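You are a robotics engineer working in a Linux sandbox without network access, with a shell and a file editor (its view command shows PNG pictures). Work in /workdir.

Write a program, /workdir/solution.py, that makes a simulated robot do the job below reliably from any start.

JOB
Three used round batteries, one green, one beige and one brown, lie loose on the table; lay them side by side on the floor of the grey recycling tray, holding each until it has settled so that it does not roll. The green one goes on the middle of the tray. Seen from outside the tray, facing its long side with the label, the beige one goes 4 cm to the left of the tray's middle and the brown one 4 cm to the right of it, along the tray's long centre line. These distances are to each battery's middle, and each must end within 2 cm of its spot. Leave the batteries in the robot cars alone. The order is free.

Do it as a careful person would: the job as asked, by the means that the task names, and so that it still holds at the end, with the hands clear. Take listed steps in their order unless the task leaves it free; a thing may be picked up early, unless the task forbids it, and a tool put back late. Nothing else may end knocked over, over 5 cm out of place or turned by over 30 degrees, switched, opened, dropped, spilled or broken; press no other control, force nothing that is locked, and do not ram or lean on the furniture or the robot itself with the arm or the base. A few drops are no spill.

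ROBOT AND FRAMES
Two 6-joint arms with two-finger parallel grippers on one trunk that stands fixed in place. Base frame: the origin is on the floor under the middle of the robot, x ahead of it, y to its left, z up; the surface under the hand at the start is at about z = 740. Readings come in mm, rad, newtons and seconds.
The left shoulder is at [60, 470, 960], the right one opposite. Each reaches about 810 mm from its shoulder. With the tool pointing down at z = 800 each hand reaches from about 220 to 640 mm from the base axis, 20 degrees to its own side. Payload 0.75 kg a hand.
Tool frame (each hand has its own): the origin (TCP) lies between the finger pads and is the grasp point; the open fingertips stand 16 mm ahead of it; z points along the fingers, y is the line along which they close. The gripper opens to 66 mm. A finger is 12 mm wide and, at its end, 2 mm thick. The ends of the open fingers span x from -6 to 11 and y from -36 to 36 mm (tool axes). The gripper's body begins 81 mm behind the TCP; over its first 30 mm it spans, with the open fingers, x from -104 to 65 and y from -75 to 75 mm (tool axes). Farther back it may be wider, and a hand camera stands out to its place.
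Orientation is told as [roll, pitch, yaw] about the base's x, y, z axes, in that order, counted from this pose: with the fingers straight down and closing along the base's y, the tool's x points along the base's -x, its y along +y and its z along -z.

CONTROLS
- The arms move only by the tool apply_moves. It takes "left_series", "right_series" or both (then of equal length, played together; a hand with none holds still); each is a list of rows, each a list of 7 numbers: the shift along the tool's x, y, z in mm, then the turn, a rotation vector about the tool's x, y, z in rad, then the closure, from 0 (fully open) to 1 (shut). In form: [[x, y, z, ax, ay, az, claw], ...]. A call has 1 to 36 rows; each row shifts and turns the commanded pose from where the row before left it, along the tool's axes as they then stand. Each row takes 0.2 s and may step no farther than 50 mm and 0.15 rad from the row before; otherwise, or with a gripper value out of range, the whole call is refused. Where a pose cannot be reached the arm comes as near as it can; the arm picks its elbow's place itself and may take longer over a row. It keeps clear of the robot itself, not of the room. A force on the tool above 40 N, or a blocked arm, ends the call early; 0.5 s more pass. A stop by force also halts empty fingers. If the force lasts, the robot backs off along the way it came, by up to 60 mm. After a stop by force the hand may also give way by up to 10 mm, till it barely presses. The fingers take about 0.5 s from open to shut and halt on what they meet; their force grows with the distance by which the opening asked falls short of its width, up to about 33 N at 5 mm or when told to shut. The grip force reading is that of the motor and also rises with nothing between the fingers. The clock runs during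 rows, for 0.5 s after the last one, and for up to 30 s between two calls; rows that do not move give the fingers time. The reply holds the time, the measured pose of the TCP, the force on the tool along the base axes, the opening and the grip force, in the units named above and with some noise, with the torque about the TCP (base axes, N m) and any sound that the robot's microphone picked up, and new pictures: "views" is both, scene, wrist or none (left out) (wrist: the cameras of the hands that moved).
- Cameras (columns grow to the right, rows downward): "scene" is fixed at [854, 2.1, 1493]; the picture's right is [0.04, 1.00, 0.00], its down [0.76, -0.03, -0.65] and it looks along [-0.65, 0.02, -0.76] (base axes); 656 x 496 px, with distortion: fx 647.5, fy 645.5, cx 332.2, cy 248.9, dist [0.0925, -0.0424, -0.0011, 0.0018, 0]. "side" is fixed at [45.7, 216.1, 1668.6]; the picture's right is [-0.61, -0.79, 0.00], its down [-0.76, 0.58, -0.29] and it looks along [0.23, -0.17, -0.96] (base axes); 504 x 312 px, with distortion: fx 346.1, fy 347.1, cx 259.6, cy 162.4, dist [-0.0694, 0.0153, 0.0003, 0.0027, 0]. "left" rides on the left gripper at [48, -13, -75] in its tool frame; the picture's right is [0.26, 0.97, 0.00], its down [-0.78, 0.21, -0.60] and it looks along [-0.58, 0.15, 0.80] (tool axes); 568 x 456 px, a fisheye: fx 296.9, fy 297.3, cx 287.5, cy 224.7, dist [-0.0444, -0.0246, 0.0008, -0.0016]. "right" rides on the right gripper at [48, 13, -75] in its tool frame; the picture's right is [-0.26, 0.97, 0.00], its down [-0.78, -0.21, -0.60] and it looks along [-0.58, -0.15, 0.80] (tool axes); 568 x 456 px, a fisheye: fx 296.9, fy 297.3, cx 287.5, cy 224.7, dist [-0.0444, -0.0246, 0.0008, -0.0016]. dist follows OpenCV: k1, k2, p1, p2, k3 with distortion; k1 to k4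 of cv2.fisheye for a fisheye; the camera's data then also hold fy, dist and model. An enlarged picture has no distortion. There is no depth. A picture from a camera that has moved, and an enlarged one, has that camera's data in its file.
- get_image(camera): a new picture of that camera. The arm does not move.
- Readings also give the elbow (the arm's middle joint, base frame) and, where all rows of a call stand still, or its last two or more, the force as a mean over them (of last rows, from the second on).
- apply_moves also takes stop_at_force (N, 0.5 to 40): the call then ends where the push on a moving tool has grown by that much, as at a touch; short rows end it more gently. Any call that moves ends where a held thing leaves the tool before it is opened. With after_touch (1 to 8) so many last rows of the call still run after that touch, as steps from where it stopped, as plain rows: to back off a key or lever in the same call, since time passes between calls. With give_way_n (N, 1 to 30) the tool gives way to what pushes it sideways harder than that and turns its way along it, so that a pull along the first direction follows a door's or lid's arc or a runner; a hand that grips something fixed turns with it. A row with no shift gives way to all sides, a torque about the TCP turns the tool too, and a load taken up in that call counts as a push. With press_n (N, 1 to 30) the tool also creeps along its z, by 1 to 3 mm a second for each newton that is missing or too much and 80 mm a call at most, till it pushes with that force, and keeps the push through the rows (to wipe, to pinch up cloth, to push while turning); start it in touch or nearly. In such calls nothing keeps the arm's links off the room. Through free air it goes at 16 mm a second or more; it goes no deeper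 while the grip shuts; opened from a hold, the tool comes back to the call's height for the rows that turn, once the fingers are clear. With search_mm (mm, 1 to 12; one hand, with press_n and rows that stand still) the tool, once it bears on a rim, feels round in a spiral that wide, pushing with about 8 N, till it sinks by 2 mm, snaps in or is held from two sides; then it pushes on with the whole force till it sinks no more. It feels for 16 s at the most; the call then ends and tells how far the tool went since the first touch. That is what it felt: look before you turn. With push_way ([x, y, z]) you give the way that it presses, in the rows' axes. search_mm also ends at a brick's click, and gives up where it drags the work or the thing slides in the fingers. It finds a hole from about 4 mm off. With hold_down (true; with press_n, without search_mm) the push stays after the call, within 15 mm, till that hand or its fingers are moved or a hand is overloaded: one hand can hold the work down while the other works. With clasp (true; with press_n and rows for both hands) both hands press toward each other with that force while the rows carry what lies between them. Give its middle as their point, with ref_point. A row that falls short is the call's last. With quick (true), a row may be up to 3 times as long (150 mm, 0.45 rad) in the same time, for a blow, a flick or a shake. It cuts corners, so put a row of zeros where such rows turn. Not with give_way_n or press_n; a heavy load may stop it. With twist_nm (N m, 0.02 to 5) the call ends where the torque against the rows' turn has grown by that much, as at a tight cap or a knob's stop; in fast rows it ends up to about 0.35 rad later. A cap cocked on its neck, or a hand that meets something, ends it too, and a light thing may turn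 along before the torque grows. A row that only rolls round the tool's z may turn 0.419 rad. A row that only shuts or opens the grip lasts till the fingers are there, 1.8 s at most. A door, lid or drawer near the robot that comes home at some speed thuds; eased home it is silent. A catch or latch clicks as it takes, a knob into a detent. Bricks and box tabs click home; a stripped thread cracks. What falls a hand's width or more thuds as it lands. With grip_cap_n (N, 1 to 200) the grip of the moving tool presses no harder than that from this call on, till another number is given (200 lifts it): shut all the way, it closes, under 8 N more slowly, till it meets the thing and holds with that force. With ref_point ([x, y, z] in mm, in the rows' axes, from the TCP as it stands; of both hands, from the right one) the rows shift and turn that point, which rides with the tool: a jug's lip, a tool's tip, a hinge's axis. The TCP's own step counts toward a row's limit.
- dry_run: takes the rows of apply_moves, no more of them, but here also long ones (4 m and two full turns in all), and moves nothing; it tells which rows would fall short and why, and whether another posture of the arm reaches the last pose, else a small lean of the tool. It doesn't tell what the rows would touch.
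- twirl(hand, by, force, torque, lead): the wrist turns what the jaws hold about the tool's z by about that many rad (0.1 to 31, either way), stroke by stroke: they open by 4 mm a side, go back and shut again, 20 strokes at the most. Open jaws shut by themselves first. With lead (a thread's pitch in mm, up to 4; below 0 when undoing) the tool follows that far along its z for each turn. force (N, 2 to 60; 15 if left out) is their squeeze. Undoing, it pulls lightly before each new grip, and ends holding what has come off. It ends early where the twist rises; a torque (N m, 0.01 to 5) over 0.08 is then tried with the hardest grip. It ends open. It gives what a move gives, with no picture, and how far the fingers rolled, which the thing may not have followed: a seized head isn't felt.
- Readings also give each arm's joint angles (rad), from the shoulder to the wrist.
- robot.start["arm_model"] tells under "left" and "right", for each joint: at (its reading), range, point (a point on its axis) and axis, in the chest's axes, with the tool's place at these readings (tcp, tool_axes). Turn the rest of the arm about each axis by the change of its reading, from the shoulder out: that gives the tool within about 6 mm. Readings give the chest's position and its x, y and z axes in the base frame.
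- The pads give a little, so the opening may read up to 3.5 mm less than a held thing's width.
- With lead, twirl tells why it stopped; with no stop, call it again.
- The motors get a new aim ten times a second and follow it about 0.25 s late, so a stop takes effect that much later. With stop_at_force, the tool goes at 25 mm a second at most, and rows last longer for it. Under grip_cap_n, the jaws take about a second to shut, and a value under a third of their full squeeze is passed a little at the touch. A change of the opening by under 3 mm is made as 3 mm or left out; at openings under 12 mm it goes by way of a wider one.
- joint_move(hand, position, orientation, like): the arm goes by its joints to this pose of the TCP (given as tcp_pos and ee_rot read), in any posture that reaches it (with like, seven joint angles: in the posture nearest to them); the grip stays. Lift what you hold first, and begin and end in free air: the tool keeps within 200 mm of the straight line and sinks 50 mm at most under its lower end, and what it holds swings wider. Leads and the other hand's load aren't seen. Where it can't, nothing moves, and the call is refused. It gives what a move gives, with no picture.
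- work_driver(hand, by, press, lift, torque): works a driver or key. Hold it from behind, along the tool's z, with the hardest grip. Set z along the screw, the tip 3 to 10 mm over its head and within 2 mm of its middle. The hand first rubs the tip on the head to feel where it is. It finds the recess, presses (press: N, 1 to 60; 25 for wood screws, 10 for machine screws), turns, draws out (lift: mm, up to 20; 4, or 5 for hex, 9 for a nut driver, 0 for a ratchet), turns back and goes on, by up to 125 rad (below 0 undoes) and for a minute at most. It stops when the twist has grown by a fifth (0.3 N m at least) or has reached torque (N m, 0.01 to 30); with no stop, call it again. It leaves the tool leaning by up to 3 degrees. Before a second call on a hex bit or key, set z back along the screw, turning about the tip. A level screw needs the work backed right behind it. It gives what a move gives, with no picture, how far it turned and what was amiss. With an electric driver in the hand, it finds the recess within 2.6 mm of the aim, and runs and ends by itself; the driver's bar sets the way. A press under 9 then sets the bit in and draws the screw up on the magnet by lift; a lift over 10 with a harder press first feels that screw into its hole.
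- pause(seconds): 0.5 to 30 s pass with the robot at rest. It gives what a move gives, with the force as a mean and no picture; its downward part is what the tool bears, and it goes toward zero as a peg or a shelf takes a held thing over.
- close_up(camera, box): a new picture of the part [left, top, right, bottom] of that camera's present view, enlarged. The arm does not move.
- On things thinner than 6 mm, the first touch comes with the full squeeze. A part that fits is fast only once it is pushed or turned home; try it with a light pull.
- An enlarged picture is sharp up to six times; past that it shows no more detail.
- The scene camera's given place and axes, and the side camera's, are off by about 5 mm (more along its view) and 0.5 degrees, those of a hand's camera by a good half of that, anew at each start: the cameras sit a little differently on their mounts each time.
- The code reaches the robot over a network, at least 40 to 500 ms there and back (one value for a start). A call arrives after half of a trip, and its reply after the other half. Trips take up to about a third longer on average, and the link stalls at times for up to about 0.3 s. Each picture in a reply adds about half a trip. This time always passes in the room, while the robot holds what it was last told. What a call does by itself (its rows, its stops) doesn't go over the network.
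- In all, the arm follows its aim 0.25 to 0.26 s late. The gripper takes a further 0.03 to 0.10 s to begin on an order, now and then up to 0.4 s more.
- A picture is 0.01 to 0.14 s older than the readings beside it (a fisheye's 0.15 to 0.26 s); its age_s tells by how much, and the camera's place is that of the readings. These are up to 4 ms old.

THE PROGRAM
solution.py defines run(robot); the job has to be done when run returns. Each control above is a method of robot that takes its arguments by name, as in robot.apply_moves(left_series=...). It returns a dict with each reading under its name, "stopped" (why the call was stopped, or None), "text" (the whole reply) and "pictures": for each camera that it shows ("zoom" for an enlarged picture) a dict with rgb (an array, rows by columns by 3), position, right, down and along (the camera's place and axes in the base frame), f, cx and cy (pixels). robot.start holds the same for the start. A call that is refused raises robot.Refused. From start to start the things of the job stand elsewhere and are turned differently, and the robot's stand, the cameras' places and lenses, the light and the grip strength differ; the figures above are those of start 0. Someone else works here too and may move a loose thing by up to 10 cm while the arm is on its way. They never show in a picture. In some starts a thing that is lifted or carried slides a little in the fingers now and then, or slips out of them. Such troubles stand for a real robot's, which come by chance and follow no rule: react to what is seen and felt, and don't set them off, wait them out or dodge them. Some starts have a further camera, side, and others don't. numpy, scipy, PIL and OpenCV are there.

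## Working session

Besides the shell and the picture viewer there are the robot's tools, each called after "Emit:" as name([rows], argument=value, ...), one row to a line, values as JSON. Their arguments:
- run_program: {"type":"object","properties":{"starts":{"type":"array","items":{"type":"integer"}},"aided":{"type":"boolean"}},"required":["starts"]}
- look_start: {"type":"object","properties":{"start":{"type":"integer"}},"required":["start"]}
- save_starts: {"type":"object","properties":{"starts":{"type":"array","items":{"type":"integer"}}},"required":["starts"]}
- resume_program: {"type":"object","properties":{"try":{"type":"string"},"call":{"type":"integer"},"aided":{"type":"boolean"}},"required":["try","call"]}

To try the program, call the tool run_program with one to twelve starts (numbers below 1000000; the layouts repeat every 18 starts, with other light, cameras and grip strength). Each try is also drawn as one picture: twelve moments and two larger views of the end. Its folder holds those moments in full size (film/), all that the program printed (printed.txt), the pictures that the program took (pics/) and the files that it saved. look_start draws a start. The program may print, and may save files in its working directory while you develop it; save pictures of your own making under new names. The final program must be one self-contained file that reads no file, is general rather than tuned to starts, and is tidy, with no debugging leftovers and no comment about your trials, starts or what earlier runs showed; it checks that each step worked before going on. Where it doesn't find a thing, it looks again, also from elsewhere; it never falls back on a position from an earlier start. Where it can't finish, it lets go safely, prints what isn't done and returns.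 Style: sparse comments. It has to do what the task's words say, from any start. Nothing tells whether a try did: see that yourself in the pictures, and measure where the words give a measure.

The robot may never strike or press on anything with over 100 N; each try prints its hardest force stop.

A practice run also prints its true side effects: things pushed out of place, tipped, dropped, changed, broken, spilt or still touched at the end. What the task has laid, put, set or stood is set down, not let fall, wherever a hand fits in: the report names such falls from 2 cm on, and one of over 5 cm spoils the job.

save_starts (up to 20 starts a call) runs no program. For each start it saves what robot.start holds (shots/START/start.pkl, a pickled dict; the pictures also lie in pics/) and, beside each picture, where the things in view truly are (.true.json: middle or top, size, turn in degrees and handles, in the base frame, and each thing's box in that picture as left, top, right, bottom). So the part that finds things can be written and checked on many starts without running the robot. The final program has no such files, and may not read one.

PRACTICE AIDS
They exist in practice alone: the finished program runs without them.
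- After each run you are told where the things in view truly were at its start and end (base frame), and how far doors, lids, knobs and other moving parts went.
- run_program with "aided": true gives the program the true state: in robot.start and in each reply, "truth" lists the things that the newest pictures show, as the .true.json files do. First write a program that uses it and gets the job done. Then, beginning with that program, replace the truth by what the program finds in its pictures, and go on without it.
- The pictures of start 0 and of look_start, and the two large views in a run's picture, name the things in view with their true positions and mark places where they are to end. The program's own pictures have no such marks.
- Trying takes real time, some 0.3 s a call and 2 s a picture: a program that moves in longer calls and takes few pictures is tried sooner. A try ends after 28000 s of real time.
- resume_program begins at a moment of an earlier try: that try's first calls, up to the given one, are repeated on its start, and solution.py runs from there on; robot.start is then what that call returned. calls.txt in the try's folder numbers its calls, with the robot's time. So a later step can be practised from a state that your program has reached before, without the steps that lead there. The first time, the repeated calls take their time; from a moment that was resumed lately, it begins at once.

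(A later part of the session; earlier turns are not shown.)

Emit:
run_program(starts=[1,3,4,5,6,7,12,15,16,17])

```text
start 1: the program ran to its end; ended at 308 s after 242 calls; force stops 0; side effects: none; picture: runs/019_start1/film.png
truly, at the start (base frame, mm): rechargeable battery middle [319.0, -101.0, 747.0], turned -90.0 degrees; grey recycling tray floor top [349.0, 39.0, 742.0], turned -172.0 degrees; alkaline battery middle [403.0, 361.0, 747.0], turned -90.0 degrees; alkaline battery middle [458.0, -60.0, 747.0], turned -90.0 degrees; grey recycling tray middle [349.0, 39.0, 751.0], turned -172.0 degrees; marker pen middle [530.0, 244.0, 749.0], turned -70.0 degrees; pliers middle [527.0, 64.0, 748.0], turned -98.0 degrees; cross screwdriver middle [525.0, 414.0, 755.0], turned -77.0 degrees; empty tape core middle [535.0, -171.0, 749.0], turned -90.0 degrees; insulating tape middle [590.0, -106.0, 749.0], turned -90.0 degrees; tester plunger middle [575.0, -239.0, 759.0], slid to -0.0 (shut 0.0, open 8.0); battery tester middle [575.0, -281.0, 753.0], turned -90.0 degrees; computer power plug middle [751.0, 263.0, 744.0], turned -54.0 degrees
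truly, at the end (base frame, mm): rechargeable battery middle [346.0, 38.0, 751.0], turned -82.0 degrees; grey recycling tray floor top [349.0, 39.0, 742.0], turned -172.0 degrees; alkaline battery middle [391.0, 43.0, 751.0], turned -82.0 degrees; alkaline battery middle [309.0, 31.0, 751.0], turned -81.0 degrees; cross screwdriver middle [525.0, 414.0, 755.0], turned -77.0 degrees; kitchen scale tare button middle [324.0, 635.0, 759.0], slid to -0.0 (shut 0.0, open 2.0); blue battery tray middle [555.0, -500.0, 751.0], turned -90.0 degrees; kitchen scale middle [410.0, 690.0, 749.0], turned -90.0 degrees; sponge middle [435.0, -690.0, 756.0]; marker pen middle [530.0, 244.0, 749.0], turned -70.0 degrees; battery tester middle [575.0, -281.0, 753.0], turned -90.0 degrees; tester plunger middle [575.0, -239.0, 759.0], slid to -0.0 (shut 0.0, open 8.0); empty tape core middle [535.0, -171.0, 749.0], turned -90.0 degrees; test wheel middle [705.0, -426.0, 790.0], turned to -0.0 degrees (shut 0.0, open 360.0); sprung charger contact middle [549.0, -737.0, 760.0], slid to -0.0 (shut 0.0, open 3.0); motor test rig middle [725.0, -400.0, 770.0], turned -90.0 degrees
truly, parts that move: tester plunger slides from 0 (shut) to 8 (open) mm: -0 at the start, -0 to -0 on the way, -0 at the end; kitchen scale tare button slides from 0 (shut) to 2 (open) mm: -0 at the start, -0 to -0 on the way, -0 at the end; test wheel turns from 0 (shut) to 360 (open) degrees: -0 at the start, -0 to -0 on the way, -0 at the end; drive wheel turns from 0 (shut) to 360 (open) degrees: -0 at the start, -0 to -0 on the way, -0 at the end; sprung charger contact slides from 0 (shut) to 3 (open) mm: -0 at the start, -0 to -0 on the way, -0 at the end
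Setback: the right arm was stopped: stopped in row 8 (right hand): the held thing left the tool; the commanded pose is now the measured one
Setback: the right arm was stopped: stopped in row 9 (right hand): the held thing left the tool; the commanded pose is now the measured one
All three batteries are laid.

start 3: the program ran to its end; ended at 283 s after 217 calls; force stops 0; side effects: none; picture: runs/019_start3/film.png
truly, at the start (base frame, mm): rechargeable battery middle [360.0, -193.0, 747.0], turned -90.0 degrees; grey recycling tray floor top [352.0, -24.0, 742.0], turned 15.0 degrees; alkaline battery middle [390.0, 365.0, 747.0], turned -90.0 degrees; alkaline battery middle [516.0, -234.0, 747.0], turned -90.0 degrees; grey recycling tray middle [352.0, -24.0, 751.0], turned 15.0 degrees; empty tape core middle [574.0, -155.0, 749.0], turned -90.0 degrees; tester plunger middle [614.0, -223.0, 759.0], slid to -0.0 (shut 0.0, open 8.0); battery tester middle [614.0, -265.0, 753.0], turned -90.0 degrees; pliers middle [566.0, 80.0, 748.0], turned -98.0 degrees; insulating tape middle [629.0, -90.0, 749.0], turned -90.0 degrees; marker pen middle [569.0, 260.0, 749.0], turned -70.0 degrees; blue battery tray middle [555.0, -450.0, 751.0], turned -90.0 degrees; test wheel middle [705.0, -376.0, 790.0], turned to -0.0 degrees (shut 0.0, open 360.0)
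truly, at the end (base frame, mm): rechargeable battery middle [348.0, -23.0, 751.0], turned -74.0 degrees; grey recycling tray floor top [352.0, -23.0, 742.0], turned 15.0 degrees; alkaline battery middle [306.0, -24.0, 751.0], turned -76.0 degrees; alkaline battery middle [386.0, -12.0, 751.0], turned -75.0 degrees; cross screwdriver middle [564.0, 430.0, 755.0], turned -78.0 degrees; blue battery tray middle [555.0, -450.0, 751.0], turned -90.0 degrees; sponge middle [435.0, -640.0, 756.0]; kitchen scale tare button middle [324.0, 685.0, 759.0], slid to -0.0 (shut 0.0, open 2.0); marker pen middle [569.0, 260.0, 749.0], turned -70.0 degrees; kitchen scale middle [410.0, 740.0, 749.0], turned -90.0 degrees; battery tester middle [614.0, -265.0, 753.0], turned -90.0 degrees; sprung charger contact middle [549.0, -687.0, 760.0], slid to -0.0 (shut 0.0, open 3.0); tester plunger middle [614.0, -223.0, 759.0], slid to -0.0 (shut 0.0, open 8.0); charger lid middle [574.0, -705.0, 772.0], turned to -0.0 degrees (shut 0.0, open 105.0); test wheel middle [705.0, -376.0, 790.0], turned to -0.0 degrees (shut 0.0, open 360.0); empty tape core middle [574.0, -155.0, 749.0], turned -90.0 degrees
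truly, parts that move: tester plunger slides from 0 (shut) to 8 (open) mm: -0 at the start, -0 to -0 on the way, -0 at the end; test wheel turns from 0 (shut) to 360 (open) degrees: -0 at the start, -0 to -0 on the way, -0 at the end; kitchen scale tare button slides from 0 (shut) to 2 (open) mm: -0 at the start, -0 to -0 on the way, -0 at the end; charger lid turns from 0 (shut) to 105 (open) degrees: -0 at the start, -0 to -0 on the way, -0 at the end; drive wheel turns from 0 (shut) to 360 (open) degrees: -0 at the start, -0 to -0 on the way, -0 at the end; sprung charger contact slides from 0 (shut) to 3 (open) mm: -0 at the start, -0 to -0 on the way, -0 at the end
Setback: the right arm was stopped: stopped in row 9 (right hand): the held thing left the tool; the commanded pose is now the measured one
All three batteries are laid.

start 4: the program ran to its end; ended at 370 s after 284 calls; force stops 0; side effects: none; picture: runs/019_start4/film.png
truly, at the start (base frame, mm): rechargeable battery middle [439.0, -153.0, 747.0], turned -90.0 degrees; grey recycling tray floor top [387.0, 110.0, 742.0], turned -176.0 degrees; alkaline battery middle [319.0, 232.0, 747.0], turned -90.0 degrees; alkaline battery middle [488.0, -184.0, 747.0], turned -90.0 degrees; grey recycling tray middle [387.0, 110.0, 751.0], turned -176.0 degrees; empty tape core middle [585.0, -145.0, 749.0], turned -90.0 degrees; pliers middle [577.0, 90.0, 748.0], turned -98.0 degrees; marker pen middle [580.0, 270.0, 749.0], turned -70.0 degrees; tester plunger middle [625.0, -213.0, 759.0], slid to -0.0 (shut 0.0, open 8.0); insulating tape middle [640.0, -80.0, 749.0], turned -90.0 degrees; battery tester middle [625.0, -255.0, 753.0], turned -90.0 degrees; cross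 screwdriver middle [575.0, 440.0, 755.0], turned -78.0 degrees
truly, at the end (base frame, mm): rechargeable battery middle [390.0, 109.0, 751.0], turned -87.0 degrees; grey recycling tray floor top [388.0, 109.0, 742.0], turned -176.0 degrees; alkaline battery middle [431.0, 115.0, 751.0], turned -86.0 degrees; alkaline battery middle [347.0, 107.0, 751.0], turned -87.0 degrees; cross screwdriver middle [575.0, 440.0, 755.0], turned -78.0 degrees; kitchen scale middle [460.0, 690.0, 749.0], turned -90.0 degrees; blue battery tray middle [605.0, -500.0, 751.0], turned -90.0 degrees; sponge middle [485.0, -690.0, 756.0]; marker pen middle [580.0, 270.0, 749.0], turned -70.0 degrees; grey recycling tray middle [388.0, 109.0, 751.0], turned -176.0 degrees; battery tester middle [625.0, -255.0, 753.0], turned -90.0 degrees; tester plunger middle [625.0, -213.0, 759.0], slid to -0.0 (shut 0.0, open 8.0); empty tape core middle [585.0, -145.0, 749.0], turned -90.0 degrees; sprung charger contact middle [599.0, -737.0, 760.0], slid to -0.0 (shut 0.0, open 3.0)
truly, parts that move: tester plunger slides from 0 (shut) to 8 (open) mm: -0 at the start, -0 to -0 on the way, -0 at the end; kitchen scale tare button slides from 0 (shut) to 2 (open) mm: -0 at the start, -0 to -0 on the way, -0 at the end; drive wheel turns from 0 (shut) to 360 (open) degrees: -0 at the start, -0 to -0 on the way, -0 at the end; test wheel turns from 0 (shut) to 360 (open) degrees: -0 at the start, -0 to -0 on the way, -0 at the end; sprung charger contact slides from 0 (shut) to 3 (open) mm: -0 at the start, -0 to -0 on the way, -0 at the end
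All three batteries are laid.

start 5: the program ran to its end; ended at 283 s after 181 calls; force stops 0; side effects: none; picture: runs/019_start5/film.png
truly, at the start (base frame, mm): rechargeable battery middle [419.0, -114.0, 747.0], turned -90.0 degrees; grey recycling tray floor top [348.0, 19.0, 742.0], turned -9.0 degrees; alkaline battery middle [313.0, 357.0, 747.0], turned -90.0 degrees; alkaline battery middle [371.0, -202.0, 747.0], turned -90.0 degrees; pliers middle [481.0, 80.0, 748.0], turned -98.0 degrees; marker pen middle [484.0, 260.0, 749.0], turned -70.0 degrees; grey recycling tray middle [348.0, 19.0, 751.0], turned -9.0 degrees; empty tape core middle [489.0, -155.0, 749.0], turned -90.0 degrees; tester plunger middle [529.0, -223.0, 759.0], slid to -0.0 (shut 0.0, open 8.0); insulating tape middle [544.0, -90.0, 749.0], turned -90.0 degrees; battery tester middle [529.0, -265.0, 753.0], turned -90.0 degrees; cross screwdriver middle [479.0, 430.0, 755.0], turned -77.0 degrees
truly, at the end (base frame, mm): rechargeable battery middle [348.0, 23.0, 751.0], turned -97.0 degrees; grey recycling tray floor top [349.0, 18.0, 742.0], turned -9.0 degrees; alkaline battery middle [308.0, 26.0, 751.0], turned -100.0 degrees; alkaline battery middle [386.0, 16.0, 751.0], turned -97.0 degrees; cross screwdriver middle [479.0, 430.0, 755.0], turned -77.0 degrees; marker pen middle [484.0, 260.0, 749.0], turned -70.0 degrees; battery tester middle [529.0, -265.0, 753.0], turned -90.0 degrees; kitchen scale tare button middle [374.0, 685.0, 759.0], slid to -0.0 (shut 0.0, open 2.0); sponge middle [485.0, -640.0, 756.0]; tester plunger middle [529.0, -223.0, 759.0], slid to -0.0 (shut 0.0, open 8.0); blue battery tray middle [605.0,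 -450.0, 751.0], turned -90.0 degrees; empty tape core middle [489.0, -155.0, 749.0], turned -90.0 degrees; kitchen scale middle [460.0, 740.0, 749.0], turned -90.0 degrees; pliers middle [481.0, 80.0, 748.0], turned -98.0 degrees; sprung charger contact middle [599.0, -687.0, 760.0], slid to -0.0 (shut 0.0, open 3.0); charger lid middle [624.0, -705.0, 772.0], turned to -0.0 degrees (shut 0.0, open 105.0)
truly, parts that move: tester plunger slides from 0 (shut) to 8 (open) mm: -0 at the start, -0 to -0 on the way, -0 at the end; kitchen scale tare button slides from 0 (shut) to 2 (open) mm: -0 at the start, -0 to -0 on the way, -0 at the end; charger lid turns from 0 (shut) to 105 (open) degrees: -0 at the start, -0 to -0 on the way, -0 at the end; drive wheel turns from 0 (shut) to 360 (open) degrees: -0 at the start, -0 to -0 on the way, -0 at the end; sprung charger contact slides from 0 (shut) to 3 (open) mm: -0 at the start, -0 to -0 on the way, -0 at the end
All three batteries are laid.

start 6: the program ran to its end; ended at 236 s after 176 calls; force stops 0; side effects: none; picture: runs/019_start6/film.png
truly, at the start (base frame, mm): rechargeable battery middle [354.0, -103.0, 747.0], turned -90.0 degrees; grey recycling tray floor top [342.0, 121.0, 742.0], turned 157.0 degrees; alkaline battery middle [301.0, 325.0, 747.0], turned -90.0 degrees; alkaline battery middle [447.0, 0.0, 747.0], turned -90.0 degrees; empty tape core middle [485.0, -65.0, 749.0], turned -90.0 degrees; grey recycling tray middle [342.0, 121.0, 751.0], turned 157.0 degrees; tester plunger middle [525.0, -133.0, 759.0], slid to -0.0 (shut 0.0, open 8.0); insulating tape middle [540.0, 0.0, 749.0], turned -90.0 degrees; battery tester middle [525.0, -175.0, 753.0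], turned -90.0 degrees; pliers middle [477.0, 170.0, 748.0], turned -98.0 degrees; marker pen middle [480.0, 350.0, 749.0], turned -70.0 degrees; cross screwdriver middle [475.0, 520.0, 755.0], turned -78.0 degrees; jumper wire middle [750.0, -100.0, 809.0]; jumper wire middle [752.0, -104.0, 803.0]; drive wheel middle [731.0, -139.0, 773.0], turned to -0.0 degrees (shut 0.0, open 360.0); jumper wire middle [771.0, -125.0, 861.0]
truly, at the end (base frame, mm): rechargeable battery middle [341.0, 113.0, 751.0], turned -112.0 degrees; grey recycling tray floor top [343.0, 120.0, 742.0], turned 157.0 degrees; alkaline battery middle [380.0, 101.0, 751.0], turned -112.0 degrees; alkaline battery middle [306.0, 132.0, 751.0], turned -113.0 degrees; marker pen middle [480.0, 350.0, 749.0], turned -70.0 degrees; cross screwdriver middle [475.0, 520.0, 755.0], turned -78.0 degrees; blue battery tray middle [505.0, -450.0, 751.0], turned -90.0 degrees; sponge middle [385.0, -640.0, 756.0]; kitchen scale tare button middle [274.0, 685.0, 759.0], slid to -0.0 (shut 0.0, open 2.0); pliers middle [477.0, 170.0, 748.0], turned -98.0 degrees; sprung charger contact middle [499.0, -687.0, 760.0], slid to -0.0 (shut 0.0, open 3.0); grey recycling tray middle [343.0, 120.0, 751.0], turned 157.0 degrees; test wheel middle [655.0, -376.0, 790.0], turned to -0.0 degrees (shut 0.0, open 360.0); kitchen scale middle [360.0, 740.0, 749.0], turned -90.0 degrees; battery tester middle [525.0, -175.0, 753.0], turned -90.0 degrees; charger lid middle [524.0, -705.0, 772.0], turned to -0.0 degrees (shut 0.0, open 105.0)
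truly, parts that move: tester plunger slides from 0 (shut) to 8 (open) mm: -0 at the start, -0 to -0 on the way, -0 at the end; drive wheel turns from 0 (shut) to 360 (open) degrees: -0 at the start, -0 to -0 on the way, -0 at the end; kitchen scale tare button slides from 0 (shut) to 2 (open) mm: -0 at the start, -0 to -0 on the way, -0 at the end; test wheel turns from 0 (shut) to 360 (open) degrees: -0 at the start, -0 to -0 on the way, -0 at the end; charger lid turns from 0 (shut) to 105 (open) degrees: -0 at the start, -0 to -0 on the way, -0 at the end; sprung charger contact slides from 0 (shut) to 3 (open) mm: -0 at the start, -0 to -0 on the way, -0 at the end
All three batteries are laid.

start 7: the program ran to its end; ended at 228 s after 171 calls; force stops 0; side effects: none; picture: runs/019_start7/film.png
truly, at the start (base frame, mm): rechargeable battery middle [295.0, -203.0, 747.0], turned -90.0 degrees; grey recycling tray floor top [364.0, 59.0, 742.0], turned 173.0 degrees; alkaline battery middle [358.0, 251.0, 747.0], turned -90.0 degrees; alkaline battery middle [331.0, -63.0, 747.0], turned -90.0 degrees; grey recycling tray middle [364.0, 59.0, 751.0], turned 173.0 degrees; empty tape core middle [498.0, -155.0, 749.0], turned -90.0 degrees; pliers middle [490.0, 80.0, 748.0], turned -98.0 degrees; insulating tape middle [553.0, -90.0, 749.0], turned -90.0 degrees; marker pen middle [493.0, 260.0, 749.0], turned -70.0 degrees; tester plunger middle [538.0, -223.0, 759.0], slid to -0.0 (shut 0.0, open 8.0); battery tester middle [538.0, -265.0, 753.0], turned -90.0 degrees; cross screwdriver middle [488.0, 430.0, 755.0], turned -78.0 degrees
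truly, at the end (base frame, mm): rechargeable battery middle [357.0, 60.0, 751.0], turned -97.0 degrees; grey recycling tray floor top [365.0, 60.0, 742.0], turned 173.0 degrees; alkaline battery middle [406.0, 56.0, 751.0], turned -97.0 degrees; alkaline battery middle [318.0, 58.0, 751.0], turned -93.0 degrees; cross screwdriver middle [488.0, 430.0, 755.0], turned -78.0 degrees; sponge middle [435.0, -640.0, 756.0]; blue battery tray middle [555.0, -450.0, 751.0], turned -90.0 degrees; marker pen middle [493.0, 260.0, 749.0], turned -70.0 degrees; kitchen scale tare button middle [324.0, 685.0, 759.0], slid to -0.0 (shut 0.0, open 2.0); battery tester middle [538.0, -265.0, 753.0], turned -90.0 degrees; tester plunger middle [538.0, -223.0, 759.0], slid to -0.0 (shut 0.0, open 8.0); kitchen scale middle [410.0, 740.0, 749.0], turned -90.0 degrees; empty tape core middle [498.0, -155.0, 749.0], turned -90.0 degrees; sprung charger contact middle [549.0, -687.0, 760.0], slid to -0.0 (shut 0.0, open 3.0); charger lid middle [574.0, -705.0, 772.0], turned to -0.0 degrees (shut 0.0, open 105.0); battery charger middle [570.0, -705.0, 754.0], turned -90.0 degrees
truly, parts that move: tester plunger slides from 0 (shut) to 8 (open) mm: -0 at the start, -0 to -0 on the way, -0 at the end; kitchen scale tare button slides from 0 (shut) to 2 (open) mm: -0 at the start, -0 to -0 on the way, -0 at the end; charger lid turns from 0 (shut) to 105 (open) degrees: -0 at the start, -0 to -0 on the way, -0 at the end; test wheel turns from 0 (shut) to 360 (open) degrees: -0 at the start, -0 to -0 on the way, -0 at the end; sprung charger contact slides from 0 (shut) to 3 (open) mm: -0 at the start, -0 to -0 on the way, -0 at the end
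All three batteries are laid.

start 12: the program ran to its end; ended at 490 s after 400 calls; force stops 0; side effects: none; picture: runs/019_start12/film.png
truly, at the start (base frame, mm): rechargeable battery middle [363.0, -131.0, 747.0], turned -90.0 degrees; grey recycling tray floor top [326.0, 72.0, 742.0], turned -6.0 degrees; alkaline battery middle [411.0, 192.0, 747.0], turned -90.0 degrees; alkaline battery middle [361.0, -213.0, 747.0], turned -90.0 degrees; tester plunger middle [517.0, -223.0, 759.0], slid to -0.0 (shut 0.0, open 8.0); empty tape core middle [477.0, -155.0, 749.0], turned -90.0 degrees; battery tester middle [517.0, -265.0, 753.0], turned -90.0 degrees; insulating tape middle [532.0, -90.0, 749.0], turned -90.0 degrees; grey recycling tray middle [326.0, 72.0, 751.0], turned -6.0 degrees; pliers middle [469.0, 80.0, 748.0], turned -98.0 degrees; marker pen middle [472.0, 260.0, 749.0], turned -70.0 degrees; blue battery tray middle [555.0, -450.0, 751.0], turned -90.0 degrees; test wheel middle [705.0, -376.0, 790.0], turned to -0.0 degrees (shut 0.0, open 360.0); motor test rig middle [725.0, -350.0, 770.0], turned -90.0 degrees; cross screwdriver middle [467.0, 430.0, 755.0], turned -78.0 degrees; drive wheel middle [781.0, -139.0, 773.0], turned to -0.0 degrees (shut 0.0, open 360.0)
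truly, at the end (base frame, mm): rechargeable battery middle [321.0, 67.0, 751.0], turned -96.0 degrees; grey recycling tray floor top [326.0, 72.0, 742.0], turned -6.0 degrees; alkaline battery middle [288.0, 73.0, 751.0], turned -96.0 degrees; alkaline battery middle [369.0, 68.0, 751.0], turned -97.0 degrees; cross screwdriver middle [467.0, 430.0, 755.0], turned -78.0 degrees; sponge middle [435.0, -640.0, 756.0]; blue battery tray middle [555.0, -450.0, 751.0], turned -90.0 degrees; marker pen middle [472.0, 260.0, 749.0], turned -70.0 degrees; battery tester middle [517.0, -265.0, 753.0], turned -90.0 degrees; kitchen scale tare button middle [324.0, 685.0, 759.0], slid to -0.0 (shut 0.0, open 2.0); tester plunger middle [517.0, -223.0, 759.0], slid to -0.0 (shut 0.0, open 8.0); empty tape core middle [477.0, -155.0, 749.0], turned -90.0 degrees; sprung charger contact middle [549.0, -687.0, 760.0], slid to -0.0 (shut 0.0, open 3.0); kitchen scale middle [410.0, 740.0, 749.0], turned -90.0 degrees; charger lid middle [574.0, -705.0, 772.0], turned to -0.0 degrees (shut 0.0, open 105.0); test wheel middle [705.0, -376.0, 790.0], turned to -0.0 degrees (shut 0.0, open 360.0)
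truly, parts that move: tester plunger slides from 0 (shut) to 8 (open) mm: -0 at the start, -0 to -0 on the way, -0 at the end; test wheel turns from 0 (shut) to 360 (open) degrees: -0 at the start, -0 to -0 on the way, -0 at the end; drive wheel turns from 0 (shut) to 360 (open) degrees: -0 at the start, -0 to -0 on the way, -0 at the end; kitchen scale tare button slides from 0 (shut) to 2 (open) mm: -0 at the start, -0 to -0 on the way, -0 at the end; charger lid turns from 0 (shut) to 105 (open) degrees: -0 at the start, -0 to -0 on the way, -0 at the end; sprung charger contact slides from 0 (shut) to 3 (open) mm: -0 at the start, -0 to -0 on the way, -0 at the end
Setback: the fingers did not come down on both sides of the brown battery
Setback: the fingers did not come down on both sides of the brown battery
Setback: the fingers did not come down on both sides of the brown battery
Setback: the fingers did not come down on both sides of the brown battery
Setback: the fingers did not come down on both sides of the brown battery
All three batteries are laid.

start 15: the program ran to its end; ended at 352 s after 272 calls; force stops 0; side effects: none; picture: runs/019_start15/film.png
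truly, at the start (base frame, mm): rechargeable battery middle [343.0, -57.0, 747.0], turned -90.0 degrees; grey recycling tray floor top [308.0, 139.0, 742.0], turned -163.0 degrees; alkaline battery middle [361.0, 387.0, 747.0], turned -90.0 degrees; alkaline battery middle [386.0, -36.0, 747.0], turned -90.0 degrees; grey recycling tray middle [308.0, 139.0, 751.0], turned -163.0 degrees; empty tape core middle [484.0, -105.0, 749.0], turned -90.0 degrees; marker pen middle [479.0, 310.0, 749.0], turned -70.0 degrees; insulating tape middle [539.0, -40.0, 749.0], turned -90.0 degrees; tester plunger middle [524.0, -173.0, 759.0], slid to -0.0 (shut 0.0, open 8.0); pliers middle [476.0, 130.0, 748.0], turned -98.0 degrees; cross screwdriver middle [474.0, 480.0, 755.0], turned -77.0 degrees; battery tester middle [524.0, -215.0, 753.0], turned -90.0 degrees
truly, at the end (base frame, mm): rechargeable battery middle [302.0, 136.0, 751.0], turned -74.0 degrees; grey recycling tray floor top [308.0, 138.0, 742.0], turned -163.0 degrees; alkaline battery middle [341.0, 150.0, 751.0], turned -74.0 degrees; alkaline battery middle [272.0, 125.0, 751.0], turned -73.0 degrees; cross screwdriver middle [474.0, 480.0, 755.0], turned -77.0 degrees; sponge middle [435.0, -590.0, 756.0]; marker pen middle [479.0, 310.0, 749.0], turned -70.0 degrees; blue battery tray middle [555.0, -400.0, 751.0], turned -90.0 degrees; grey recycling tray middle [308.0, 138.0, 751.0], turned -163.0 degrees; battery tester middle [524.0, -215.0, 753.0], turned -90.0 degrees; sprung charger contact middle [549.0, -637.0, 760.0], slid to -0.0 (shut 0.0, open 3.0); pliers middle [476.0, 130.0, 748.0], turned -98.0 degrees; tester plunger middle [524.0, -173.0, 759.0], slid to -0.0 (shut 0.0, open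 8.0); charger lid middle [574.0, -655.0, 772.0], turned to -0.0 degrees (shut 0.0, open 105.0); battery charger middle [570.0, -655.0, 754.0], turned -90.0 degrees; empty tape core middle [484.0, -105.0, 749.0], turned -90.0 degrees
truly, parts that move: tester plunger slides from 0 (shut) to 8 (open) mm: -0 at the start, -0 to -0 on the way, -0 at the end; kitchen scale tare button slides from 0 (shut) to 2 (open) mm: -0 at the start, -0 to -0 on the way, -0 at the end; charger lid turns from 0 (shut) to 105 (open) degrees: -0 at the start, -0 to -0 on the way, -0 at the end; drive wheel turns from 0 (shut) to 360 (open) degrees: -0 at the start, -0 to -0 on the way, -0 at the end; sprung charger contact slides from 0 (shut) to 3 (open) mm: -0 at the start, -0 to -0 on the way, -0 at the end
Setback: the left arm was stopped: stopped in row 8 (left hand): the held thing left the tool; the commanded pose is now the measured one
Setback: the left arm was stopped: stopped in row 6 (left hand): the held thing left the tool; the commanded pose is now the measured one
All three batteries are laid.

start 16: the program ran to its end; ended at 231 s after 167 calls; force stops 0; side effects: none; picture: runs/019_start16/film.png
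truly, at the start (base frame, mm): rechargeable battery middle [365.0, -78.0, 747.0], turned -90.0 degrees; grey recycling tray floor top [388.0, 107.0, 742.0], turned -166.0 degrees; alkaline battery middle [288.0, 444.0, 747.0], turned -90.0 degrees; alkaline battery middle [405.0, -38.0, 747.0], turned -90.0 degrees; grey recycling tray middle [388.0, 107.0, 751.0], turned -166.0 degrees; marker pen middle [530.0, 378.0, 749.0], turned -70.0 degrees; pliers middle [527.0, 198.0, 748.0], turned -98.0 degrees; empty tape core middle [535.0, -37.0, 749.0], turned -90.0 degrees; tester plunger middle [575.0, -105.0, 759.0], slid to -0.0 (shut 0.0, open 8.0); cross screwdriver middle [525.0, 548.0, 755.0], turned -78.0 degrees; battery tester middle [575.0, -147.0, 753.0], turned -90.0 degrees; insulating tape middle [590.0, 28.0, 749.0], turned -90.0 degrees; computer power plug middle [751.0, 362.0, 744.0], turned -54.0 degrees; distance sensor middle [793.0, 201.0, 792.0], turned -92.0 degrees; jumper wire middle [821.0, 376.0, 810.0]; single-board computer middle [801.0, 357.0, 750.0], turned -54.0 degrees
truly, at the end (base frame, mm): rechargeable battery middle [391.0, 107.0, 751.0], turned -76.0 degrees; grey recycling tray floor top [389.0, 106.0, 742.0], turned -166.0 degrees; alkaline battery middle [427.0, 115.0, 751.0], turned -76.0 degrees; alkaline battery middle [352.0, 101.0, 751.0], turned -77.0 degrees; sponge middle [435.0, -590.0, 756.0]; marker pen middle [530.0, 378.0, 749.0], turned -70.0 degrees; blue battery tray middle [555.0, -400.0, 751.0], turned -90.0 degrees; cross screwdriver middle [525.0, 548.0, 755.0], turned -78.0 degrees; pliers middle [527.0, 198.0, 748.0], turned -98.0 degrees; sprung charger contact middle [549.0, -637.0, 760.0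], slid to -0.0 (shut 0.0, open 3.0); charger lid middle [574.0, -655.0, 772.0], turned to -0.0 degrees (shut 0.0, open 105.0); grey recycling tray middle [389.0, 106.0, 751.0], turned -166.0 degrees; battery charger middle [570.0, -655.0, 754.0], turned -90.0 degrees; iron cord middle [683.0, -525.0, 748.0]; test wheel middle [705.0, -326.0, 790.0], turned to -0.0 degrees (shut 0.0, open 360.0); battery tester middle [575.0, -147.0, 753.0], turned -90.0 degrees
truly, parts that move: tester plunger slides from 0 (shut) to 8 (open) mm: -0 at the start, -0 to -0 on the way, -0 at the end; kitchen scale tare button slides from 0 (shut) to 2 (open) mm: -0 at the start, -0 to -0 on the way, -0 at the end; charger lid turns from 0 (shut) to 105 (open) degrees: -0 at the start, -0 to -0 on the way, -0 at the end; test wheel turns from 0 (shut) to 360 (open) degrees: -0 at the start, -0 to -0 on the way, -0 at the end; drive wheel turns from 0 (shut) to 360 (open) degrees: -0 at the start, -0 to -0 on the way, -0 at the end; sprung charger contact slides from 0 (shut) to 3 (open) mm: -0 at the start, -0 to -0 on the way, -0 at the end
All three batteries are laid.

start 17: the program ran to its end; ended at 224 s after 168 calls; force stops 0; side effects: none; picture: runs/019_start17/film.png
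truly, at the start (base frame, mm): rechargeable battery middle [270.0, -219.0, 747.0], turned -90.0 degrees; grey recycling tray floor top [337.0, 1.0, 742.0], turned 40.0 degrees; alkaline battery middle [265.0, 287.0, 747.0], turned -90.0 degrees; alkaline battery middle [484.0, -156.0, 747.0], turned -90.0 degrees; grey recycling tray middle [337.0, 1.0, 751.0], turned 40.0 degrees; empty tape core middle [485.0, -250.0, 749.0], turned -90.0 degrees; marker pen middle [480.0, 165.0, 749.0], turned -70.0 degrees; insulating tape middle [540.0, -185.0, 749.0], turned -90.0 degrees; pliers middle [477.0, -15.0, 748.0], turned -98.0 degrees; tester plunger middle [525.0, -318.0, 759.0], slid to -0.0 (shut 0.0, open 8.0); battery tester middle [525.0, -360.0, 753.0], turned -90.0 degrees; cross screwdriver middle [475.0, 335.0, 755.0], turned -77.0 degrees; blue battery tray middle [505.0, -500.0, 751.0], turned -90.0 degrees; test wheel middle [655.0, -426.0, 790.0], turned to -0.0 degrees (shut 0.0, open 360.0); jumper wire middle [771.0, -175.0, 861.0]; jumper wire middle [775.0, -178.0, 854.0]
truly, at the end (base frame, mm): rechargeable battery middle [344.0, 9.0, 751.0], turned -50.0 degrees; grey recycling tray floor top [338.0, 2.0, 742.0], turned 40.0 degrees; alkaline battery middle [307.0, -26.0, 751.0], turned -49.0 degrees; alkaline battery middle [372.0, 33.0, 751.0], turned -49.0 degrees; cross screwdriver middle [475.0, 335.0, 755.0], turned -77.0 degrees; blue battery tray middle [505.0, -500.0, 751.0], turned -90.0 degrees; battery tester middle [525.0, -360.0, 753.0], turned -90.0 degrees; kitchen scale tare button middle [274.0, 635.0, 759.0], slid to -0.0 (shut 0.0, open 2.0); tester plunger middle [525.0, -318.0, 759.0], slid to -0.0 (shut 0.0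, open 8.0); empty tape core middle [485.0, -250.0, 749.0], turned -90.0 degrees; sponge middle [385.0, -690.0, 756.0]; kitchen scale middle [360.0, 690.0, 749.0], turned -90.0 degrees; test wheel middle [655.0, -426.0, 790.0], turned to -0.0 degrees (shut 0.0, open 360.0); marker pen middle [480.0, 165.0, 749.0], turned -70.0 degrees; insulating tape middle [540.0, -185.0, 749.0], turned -90.0 degrees; motor test rig middle [675.0, -400.0, 770.0], turned -90.0 degrees
truly, parts that move: tester plunger slides from 0 (shut) to 8 (open) mm: -0 at the start, -0 to -0 on the way, -0 at the end; test wheel turns from 0 (shut) to 360 (open) degrees: -0 at the start, -0 to -0 on the way, -0 at the end; kitchen scale tare button slides from 0 (shut) to 2 (open) mm: -0 at the start, -0 to -0 on the way, -0 at the end; drive wheel turns from 0 (shut) to 360 (open) degrees: -0 at the start, -0 to -0 on the way, -0 at the end
All three batteries are laid.
```

```bash
cd /workdir && for s in 1 3 15; do echo == $s; grep -B3 -A7 "held thing" runs/019_start$s/debug.txt | grep -v "TEXT\|^--\| tray \[" | cut -c1-185 | sed 's/survey .*green/survey green/'; done | head -60
```

```text
== 1
[116]   eased [456.8 -65.1 752.1] 1 61.1/1
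[116]   #20 at [456.8 -65.1 752.1] err [0. 0. 0.] gap 36 sag 2.5 {'brown': '[459.8 -67.8] 88d s0.88 off[2.6 3.1]'} {'beige'}
[118]   shut [457.1 -64.9 752.4] gap 13.0
[120] PRINT Setback: the right arm was stopped: stopped in row 8 (right hand): the held thing left the tool; the commanded pose is now the measured one
[127] survey green': '[323.1 -96.9] 88d s0.83', 'beige': '[394.3  42. ] 101d s0.92', 'brown': '[444.4 -56.2] 86d s0.82'} {'beige'}
[127] PLAN ('brown', 'right', np.float64(0.3), -6, array([ 6. , -0.4]), 86, array([5.9, 1.1]), 100, None, 0.0)
[133]   #23 at [443.9 -60.9 821.4] err [-0.2 -0.1 -2.3] gap 66 sag 0.0 {'brown': '[437.3 -64.6] 88d s0.99 off[ 3.9 -6.4]'} {'beige'}
[133]   #24 at [443.9 -60.9 821.4] err [-0.2 -0.1 -2.3] gap 66 sag 0.0 {'brown': '[437.4 -64.8] 88d s0.97 off[ 4.  -6.3]'} {'beige'}
[137]   #25 at [436.1 -65.8 775.5] err [-1.3 -1.1 -3.5] gap 36 sag 0.0 {'brown': '[440.9 -66.3] 87d s0.99 off[0.2 4.8]'} {'beige'}
[137]   #26 at [436.1 -65.8 775.5] err [-1.3 -1.1 -3.5] gap 36 sag 0.0 {'brown': '[440.9 -66.3] 87d s0.99 off[0.2 4.8]'} {'beige'}
[139]   #27 at [440.8 -65.7 776.9] err [-0.   0.6 -2.1] gap 36 sag 0.0 {'brown': '[440.8 -65.6] 87d s0.98 off[-0.  0.]'} {'beige'}
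[231]   eased [ 386.9 -142.4  750.7] 2 59.2/0 59.7/-2
[231]   #46 at [ 386.9 -142.4  750.7] err [0. 0. 0.] gap 36 sag 1.1 {'green': '[ 390.  -144.2] 71d s0.87 off[0.7 3.6]'} {'brown', 'beige'}
[233]   shut [ 387.2 -142.2  751.2] gap 13.0
[236] PRINT Setback: the right arm was stopped: stopped in row 9 (right hand): the held thing left the tool; the commanded pose is now the measured one
[242] survey green': '[ 390.4 -138.3] 69d s0.78'} {'brown', 'beige'}
[242] PLAN ('green', 'right', np.float64(0.7), -6, array([ 5.6, -2.2]), 69, array([ 6.3, -2.2]), 97, None, 0.0)
[247]   #49 at [ 388.3 -141.5  823.3] err [-0.4  1.2 -0.4] gap 66 sag 0.0 {'green': '[ 390.4 -146.7] 69d s0.91 off[4.1 3.8]'} {'brown', 'beige'}
[247]   #50 at [ 388.3 -141.5  823.3] err [-0.4  1.2 -0.4] gap 66 sag 0.0 {'green': '[ 390.3 -147. ] 69d s0.90 off[4.4 3.8]'} {'brown', 'beige'}
[251]   #51 at [ 390.2 -146.8  778.4] err [-0.1  0.3 -0.6] gap 36 sag 0.0 {'green': '[ 394.6 -147.8] 68d s0.92 off[-0.7  4.4]'} {'brown', 'beige'}
[251]   #52 at [ 390.2 -146.8  778.4] err [-0.1  0.3 -0.6] gap 36 sag 0.0 {'green': '[ 394.4 -148.2] 68d s0.92 off[-0.2  4.4]'} {'brown', 'beige'}
[254]   #53 at [ 396.  -146.5  778.8] err [ 1.5  1.7 -0.2] gap 36 sag 0.0 {'green': '[ 394.6 -147.3] 68d s0.91 off[ 1.2 -0.9]'} {'brown', 'beige'}
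== 3
[63]   eased [ 319.2 -161.2  746.1] 5 54.7/-3 55.0/-4 55.1/-4
[63]   #13 at [ 319.2 -161.2  746.1] err [0. 0. 0.] gap 36 sag -2.9 {'green': '[ 319.2 -156.3] 98d s0.70 off[-4.8  0.7]'} 
[65]   shut [ 319.9 -161.6  746.5] gap 13.0
[68] PRINT Setback: the right arm was stopped: stopped in row 9 (right hand): the held thing left the tool; the commanded pose is now the measured one
[74] survey green': '[ 283.4 -202.3] 111d s0.89'} set()
[74] PLAN ('green', 'right', np.float64(0.1), 0, array([ 0., -0.]), 111, array([ 0., -0.]), 105, None, 0.0)
[79]   #16 at [ 284.2 -200.2  825. ] err [0.8 2.  1. ] gap 66 sag 0.0 {'green': '[ 293.9 -204.7] 120d s0.89 off[8.6 6.2]'} 
[79]   #17 at [ 284.2 -200.2  825. ] err [0.8 2.  1. ] gap 66 sag 0.0 {'green': '[ 293.8 -204.6] 120d s0.90 off[8.5 6.1]'} 
[83]   #18 at [ 294.4 -204.1  779.9] err [0.6 0.5 0.9] gap 36 sag 0.0 {'green': '[ 290.9 -201.7] 120d s0.90 off[-3.9 -1.8]'} 
[83]   #19 at [ 294.4 -204.1  779.9] err [0.6 0.5 0.9] gap 36 sag 0.0 {'green': '[ 290.8 -201.7] 120d s0.90 off[-3.9 -1.9]'} 
[98]   touch [ 288.8 -202.4  745.8] gap 36.4 11 60.8/5 58.4/6 56.3/6 54.9/8 54.8/12
== 15
[152]   eased [348.7 -45.6 747.1] 2 55.4/0 56.0/-0
[152]   #25 at [348.7 -45.6 747.1] err [0. 0. 0.] gap 30 sag -2.8 {'green': '[346.2 -41.9] 94d s0.66 off[-3.8 -2.2]', 'brown': '[387.8 -12.5] 95d s0.62 off[-29.5  41.9]'} {'beige'}
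[154]   shut [349.5 -45.6 747.5] gap 12.9
[156] PRINT Setback: the left arm was stopped: stopped in row 8 (left hand): the held thing left the tool; the commanded pose is now the measured one
[163] survey green': '[356.2 -49.5] 82d s0.87'} {'beige'}
[163] PLAN ('green', 'left', np.float64(1.8), -12, array([-12.3,  -1.2]), -99, array([-11.2,  -4.2]), -69, None, 0.0)
[170]   #28 at [355.7 -37.6 820.5] err [ 0.3  2.4 -2.5] gap 66 sag 0.0 {'green': '[352.5 -33.6] 87d s0.89 off[-3.8 -3.4]', 'brown': '[382.6 -13.5] 94d s0.93 off[-22.2  28.5]'} {'beige'}
[170]   #29 at [355.7 -37.6 820.5] err [ 0.3  2.4 -2.5] gap 66 sag 0.0 {'green': '[352.5 -33.5] 87d s0.88 off[-3.9 -3.3]', 'brown': '[382.6 -13.5] 94d s0.93 off[-22.2  28.5]'} {'beige'}
[174]   #30 at [351.4 -31.3 774.2] err [-1.1  2.1 -4.8] gap 30 sag 0.0 {'green': '[355.9 -33.7] 88d s0.91 off[2.2 4.5]', 'brown': '[385.2 -11. ] 96d s0.59 off[-16.8  35.6]'} {'beige'}
[174]   #31 at [351.4 -31.3 774.2] err [-1.1  2.1 -4.8] gap 30 sag 0.0 {'green': '[355.9 -33.7] 88d s0.90 off[2.2 4.6]', 'brown': '[385.2 -11.2] 95d s0.58 off[-17.   35.4]'} {'beige'}
[177]   #32 at [355.5 -32.7 777.3] err [-0.4  1.  -1.7] gap 30 sag 0.0 {'green': '[355.8 -33.7] 88d s0.91 off[1.  0.3]', 'brown': '[385.1 -12.1] 95d s0.61 off[-17.8  31.4]'} {'beige'}
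[261]   eased [383.8 -16.  748.1] 3 56.5/1 56.8/-0 57.0/-1
[261]   #46 at [383.8 -16.  748.1] err [0. 0. 0.] gap 36 sag -2.7 {'brown': '[388.9 -19.5] 95d s0.84 off[3.9 4.8]'} {'beige', 'green'}
[263]   shut [384.2 -16.  748.5] gap 12.9
[268] PRINT Setback: the left arm was stopped: stopped in row 6 (left hand): the held thing left the tool; the commanded pose is now the measured one
[275] survey green'}
[275] PLAN ('brown', 'left', np.float64(0.2), 3, array([3. , 0.4]), -83, array([2.8, 1.1]), -68, None, 0.0)
[281]   #49 at [345.1  31.8 821.1] err [-1.8 -0.4 -2.8] gap 66 sag 0.0 {'brown': '[341.1  49.7] 102d s0.93 off[-18.3  -0.2]'} {'beige', 'green'}
[281]   #50 at [345.1  31.8 821.1] err [-1.8 -0.4 -2.8] gap 66 sag 0.0 {'brown': '[341.   49.8] 101d s0.94 off[-18.5  -0.5]'} {'beige', 'green'}
[285]   #51 at [341.   49.1 778.3] err [ 0.1 -0.7 -0.7] gap 36 sag 0.0 {'brown': '[345.1  47.6] 102d s0.95 off[2.3 3.7]'} {'beige', 'green'}
[285]   #52 at [341.   49.1 778.3] err [ 0.1 -0.7 -0.7] gap 36 sag 0.0 {'brown': '[345.1  47.7] 102d s0.95 off[2.1 3.7]'} {'beige', 'green'}
[288]   #53 at [345.4  47.3 778.4] err [ 0.3 -0.5 -0.6] gap 36 sag 0.0 {'brown': '[344.8  47.2] 102d s0.96 off[-0.  -0.6]'} {'beige', 'green'}
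```

```bash
cd /workdir && grep -v " tray \[\|survey\|vote" runs/019_start12/debug.txt | awk '/PLAN \(.brown/{f=1} f' | grep -v "gap 66" | cut -c1-150 | head -48
```

```text
[162] PLAN ('brown', 'right', np.float64(2.8), -18, array([18. ,  0.1]), 90, array([17.4, -4.7]), 75, None, 0.0)
[171]   #33 at [ 371.1 -200.4  779.7] err [1.  1.9 0.7] gap 36 sag 0.0 {'brown': '[ 367.5 -207.6] 78d s0.92 off[ 7.8 -2.1]'} {'beige', 'green'}
[171]   #34 at [ 371.1 -200.4  779.7] err [1.  1.9 0.7] gap 36 sag 0.0 {'brown': '[ 367.4 -207.8] 78d s0.93 off[ 8.  -2.2]'} {'beige', 'green'}
[174]   #35 at [ 366.3 -208.4  777.1] err [-1.  -0.6 -1.9] gap 36 sag 0.0 {'brown': '[ 369.7 -208.5] 78d s0.91 off[-0.7  3.3]'} {'beige', 'green'}
[174]   #36 at [ 366.3 -208.4  777.1] err [-1.  -0.6 -1.9] gap 36 sag 0.0 {'brown': '[ 369.8 -208.5] 78d s0.91 off[-0.7  3.4]'} {'beige', 'green'}
[177]   #37 at [ 371.2 -207.1  780.1] err [1.5 1.4 1.1] gap 36 sag 0.0 {'brown': '[ 369.4 -207.4] 78d s0.91 off[ 0.7 -1.7]'} {'beige', 'green'}
[177]   #38 at [ 371.2 -207.1  780.1] err [1.5 1.4 1.1] gap 36 sag 0.0 {'brown': '[ 369.3 -207.5] 78d s0.90 off[ 0.8 -1.8]'} {'beige', 'green'}
[187]   touch [ 368.4 -207.7  755. ] gap 35.8 6 70.5/6 68.0/6 66.5/7 63.7/6 63.6/9
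[190]   eased [ 368.7 -206.9  755.6] 2 64.0/1 64.2/0
[190]   #39 at [ 368.7 -206.9  755.6] err [0. 0. 0.] gap 36 sag 5.1 {'brown': '[ 368.9 -214.9] 77d s0.87 off[7.7 2. ]'} {'beige', 'green'}
[194]   touch [ 370.1 -214.9  766.9] gap 35.8 2 76.2/-9 75.5/5
[196]   eased [ 370.7 -214.4  767.8] 2 76.0/1 76.4/-2
[196]   #40 at [ 370.7 -214.4  767.8] err [0. 0. 0.] gap 36 sag 17.3 {'brown': '[ 365.9 -223.5] 78d s0.84 off[ 9.9 -2.7]'} {'beige', 'green'}
[202]   touch [ 366.9 -223.3  778.2] gap 35.8 3 88.2/-8 87.2/3 86.8/6
[206]   eased [ 366.8 -223.9  778.9] 3 86.9/-1 87.1/-3 87.5/-4
[206]   #41 at [ 366.8 -223.9  778.9] err [0. 0. 0.] gap 36 sag 28.4 {'brown': '[ 362.8 -231.9] 78d s0.52 off[ 8.7 -2.2]'} {'beige', 'green'}
[206] PRINT Setback: the fingers did not come down on both sides of the brown battery
[211] PLAN ('brown', 'right', np.float64(2.8), -18, array([17.6, -3.8]), 78, array([17.4, -4.7]), 75, None, 0.0)
[221]   #46 at [ 374.4 -199.1  780.3] err [1.8 1.4 1.3] gap 36 sag 0.0 {'brown': '[ 366.9 -207.1] 78d s0.90 off[ 9.4 -5.7]'} {'beige', 'green'}
[221]   #47 at [ 374.4 -199.1  780.3] err [1.8 1.4 1.3] gap 36 sag 0.0 {'brown': '[ 366.7 -207.4] 78d s0.87 off[ 9.7 -5.8]'} {'beige', 'green'}
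[224]   #48 at [ 367.2 -206.5  776.9] err [ 0.5  0.9 -2.1] gap 36 sag 0.0 {'brown': '[ 369.5 -208.2] 78d s0.92 off[1.2 2.6]'} {'beige', 'green'}
[224]   #49 at [ 367.2 -206.5  776.9] err [ 0.5  0.9 -2.1] gap 36 sag 0.0 {'brown': '[ 369.7 -208. ] 78d s0.91 off[0.9 2.7]'} {'beige', 'green'}
[227]   #50 at [ 368.5 -208.3  777.2] err [-1.2 -0.3 -1.8] gap 36 sag 0.0 {'brown': '[ 369.6 -207.8] 78d s0.89 off[-0.7  1.1]'} {'beige', 'green'}
[227]   #51 at [ 368.5 -208.3  777.2] err [-1.2 -0.3 -1.8] gap 36 sag 0.0 {'brown': '[ 369.5 -208. ] 78d s0.91 off[-0.5  1. ]'} {'beige', 'green'}
[236]   touch [ 369.4 -208.1  755. ] gap 35.8 6 70.2/6 67.7/6 66.4/6 64.3/6 63.6/10
[238]   eased [ 369.8 -207.6  755.7] 1 64.3/0
[238]   #52 at [ 369.8 -207.6  755.7] err [0. 0. 0.] gap 36 sag 5.2 {'brown': '[ 369.1 -214.7] 77d s0.91 off[7.1 0.9]'} {'beige', 'green'}
[243]   touch [ 370.1 -214.7  764.4] gap 35.8 3 75.4/-8 73.8/4 73.0/6
[244]   eased [ 370.4 -214.1  765.2] 1 73.7/2
[244]   #53 at [ 370.4 -214.1  765.2] err [0. 0. 0.] gap 36 sag 14.6 {'brown': '[ 366.5 -222.1] 78d s0.90 off[ 8.7 -2.1]'} {'beige', 'green'}
[249]   touch [ 366.7 -222.1  775.8] gap 35.8 2 84.9/-8 84.4/3
[251]   eased [ 367.  -221.9  776.4] 2 84.8/-0 85.0/-1
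[251]   #54 at [ 367.  -221.9  776.4] err [0. 0. 0.] gap 36 sag 25.9 {'brown': '[ 363.4 -230.4] 77d s0.57 off[ 9.1 -1.6]'} {'beige', 'green'}
[251] PRINT Setback: the fingers did not come down on both sides of the brown battery
[257] PLAN ('brown', 'right', np.float64(2.8), -18, array([17.6, -3.8]), 78, array([17.4, -4.7]), 75, None, 0.0)
[266]   #59 at [ 374.9 -198.8  779.9] err [2.4 1.1 0.9] gap 36 sag 0.0 {'brown': '[ 366.8 -207.8] 78d s0.88 off[10.5 -6.1]'} {'beige', 'green'}
[266]   #60 at [ 374.9 -198.8  779.9] err [2.4 1.1 0.9] gap 36 sag 0.0 {'brown': '[ 366.7 -207.8] 78d s0.86 off[10.6 -6.1]'} {'beige', 'green'}
[270]   #61 at [ 367.2 -206.9  778.4] err [ 0.4  1.  -0.6] gap 36 sag 0.0 {'brown': '[ 369.8 -208.1] 77d s0.92 off[0.6 2.9]'} {'beige', 'green'}
[270]   #62 at [ 367.2 -206.9  778.4] err [ 0.4  1.  -0.6] gap 36 sag 0.0 {'brown': '[ 369.5 -208.3] 78d s0.93 off[0.9 2.6]'} {'beige', 'green'}
[273]   #63 at [ 371.9 -206.3  781.5] err [2.4 2.  2.5] gap 36 sag 0.0 {'brown': '[ 368.7 -207.2] 78d s0.91 off[ 1.5 -3. ]'} {'beige', 'green'}
[273]   #64 at [ 371.9 -206.3  781.5] err [2.4 2.  2.5] gap 36 sag 0.0 {'brown': '[ 368.6 -207.2] 78d s0.92 off[ 1.5 -3.1]'} {'beige', 'green'}
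[276]   #65 at [ 370.7 -205.6  781.2] err [2.1 1.6 2.2] gap 36 sag 0.0 {'brown': '[ 368.8 -207.7] 78d s0.92 off[ 2.5 -1.4]'} {'beige', 'green'}
[276]   #66 at [ 370.7 -205.6  781.2] err [2.1 1.6 2.2] gap 36 sag 0.0 {'brown': '[ 369.3 -207.5] 78d s0.91 off[ 2.2 -1. ]'} {'beige', 'green'}
[287]   touch [ 369.9 -207.2  755. ] gap 36.2 7 67.8/6 66.3/6 64.4/6 63.7/7 63.6/14
[288]   eased [ 370.7 -206.7  756.2] 1 64.8/0
[288]   #67 at [ 370.7 -206.7  756.2] err [0. 0. 0.] gap 36 sag 5.6 {'brown': '[ 368.9 -214.2] 77d s0.96 off[ 7.7 -0.1]'} {'beige', 'green'}
[292]   touch [ 369.2 -214.3  767.3] gap 35.8 2 76.5/-8 75.9/4
[295]   eased [ 369.1 -214.   767.8] 2 76.2/-1 76.4/-4
```

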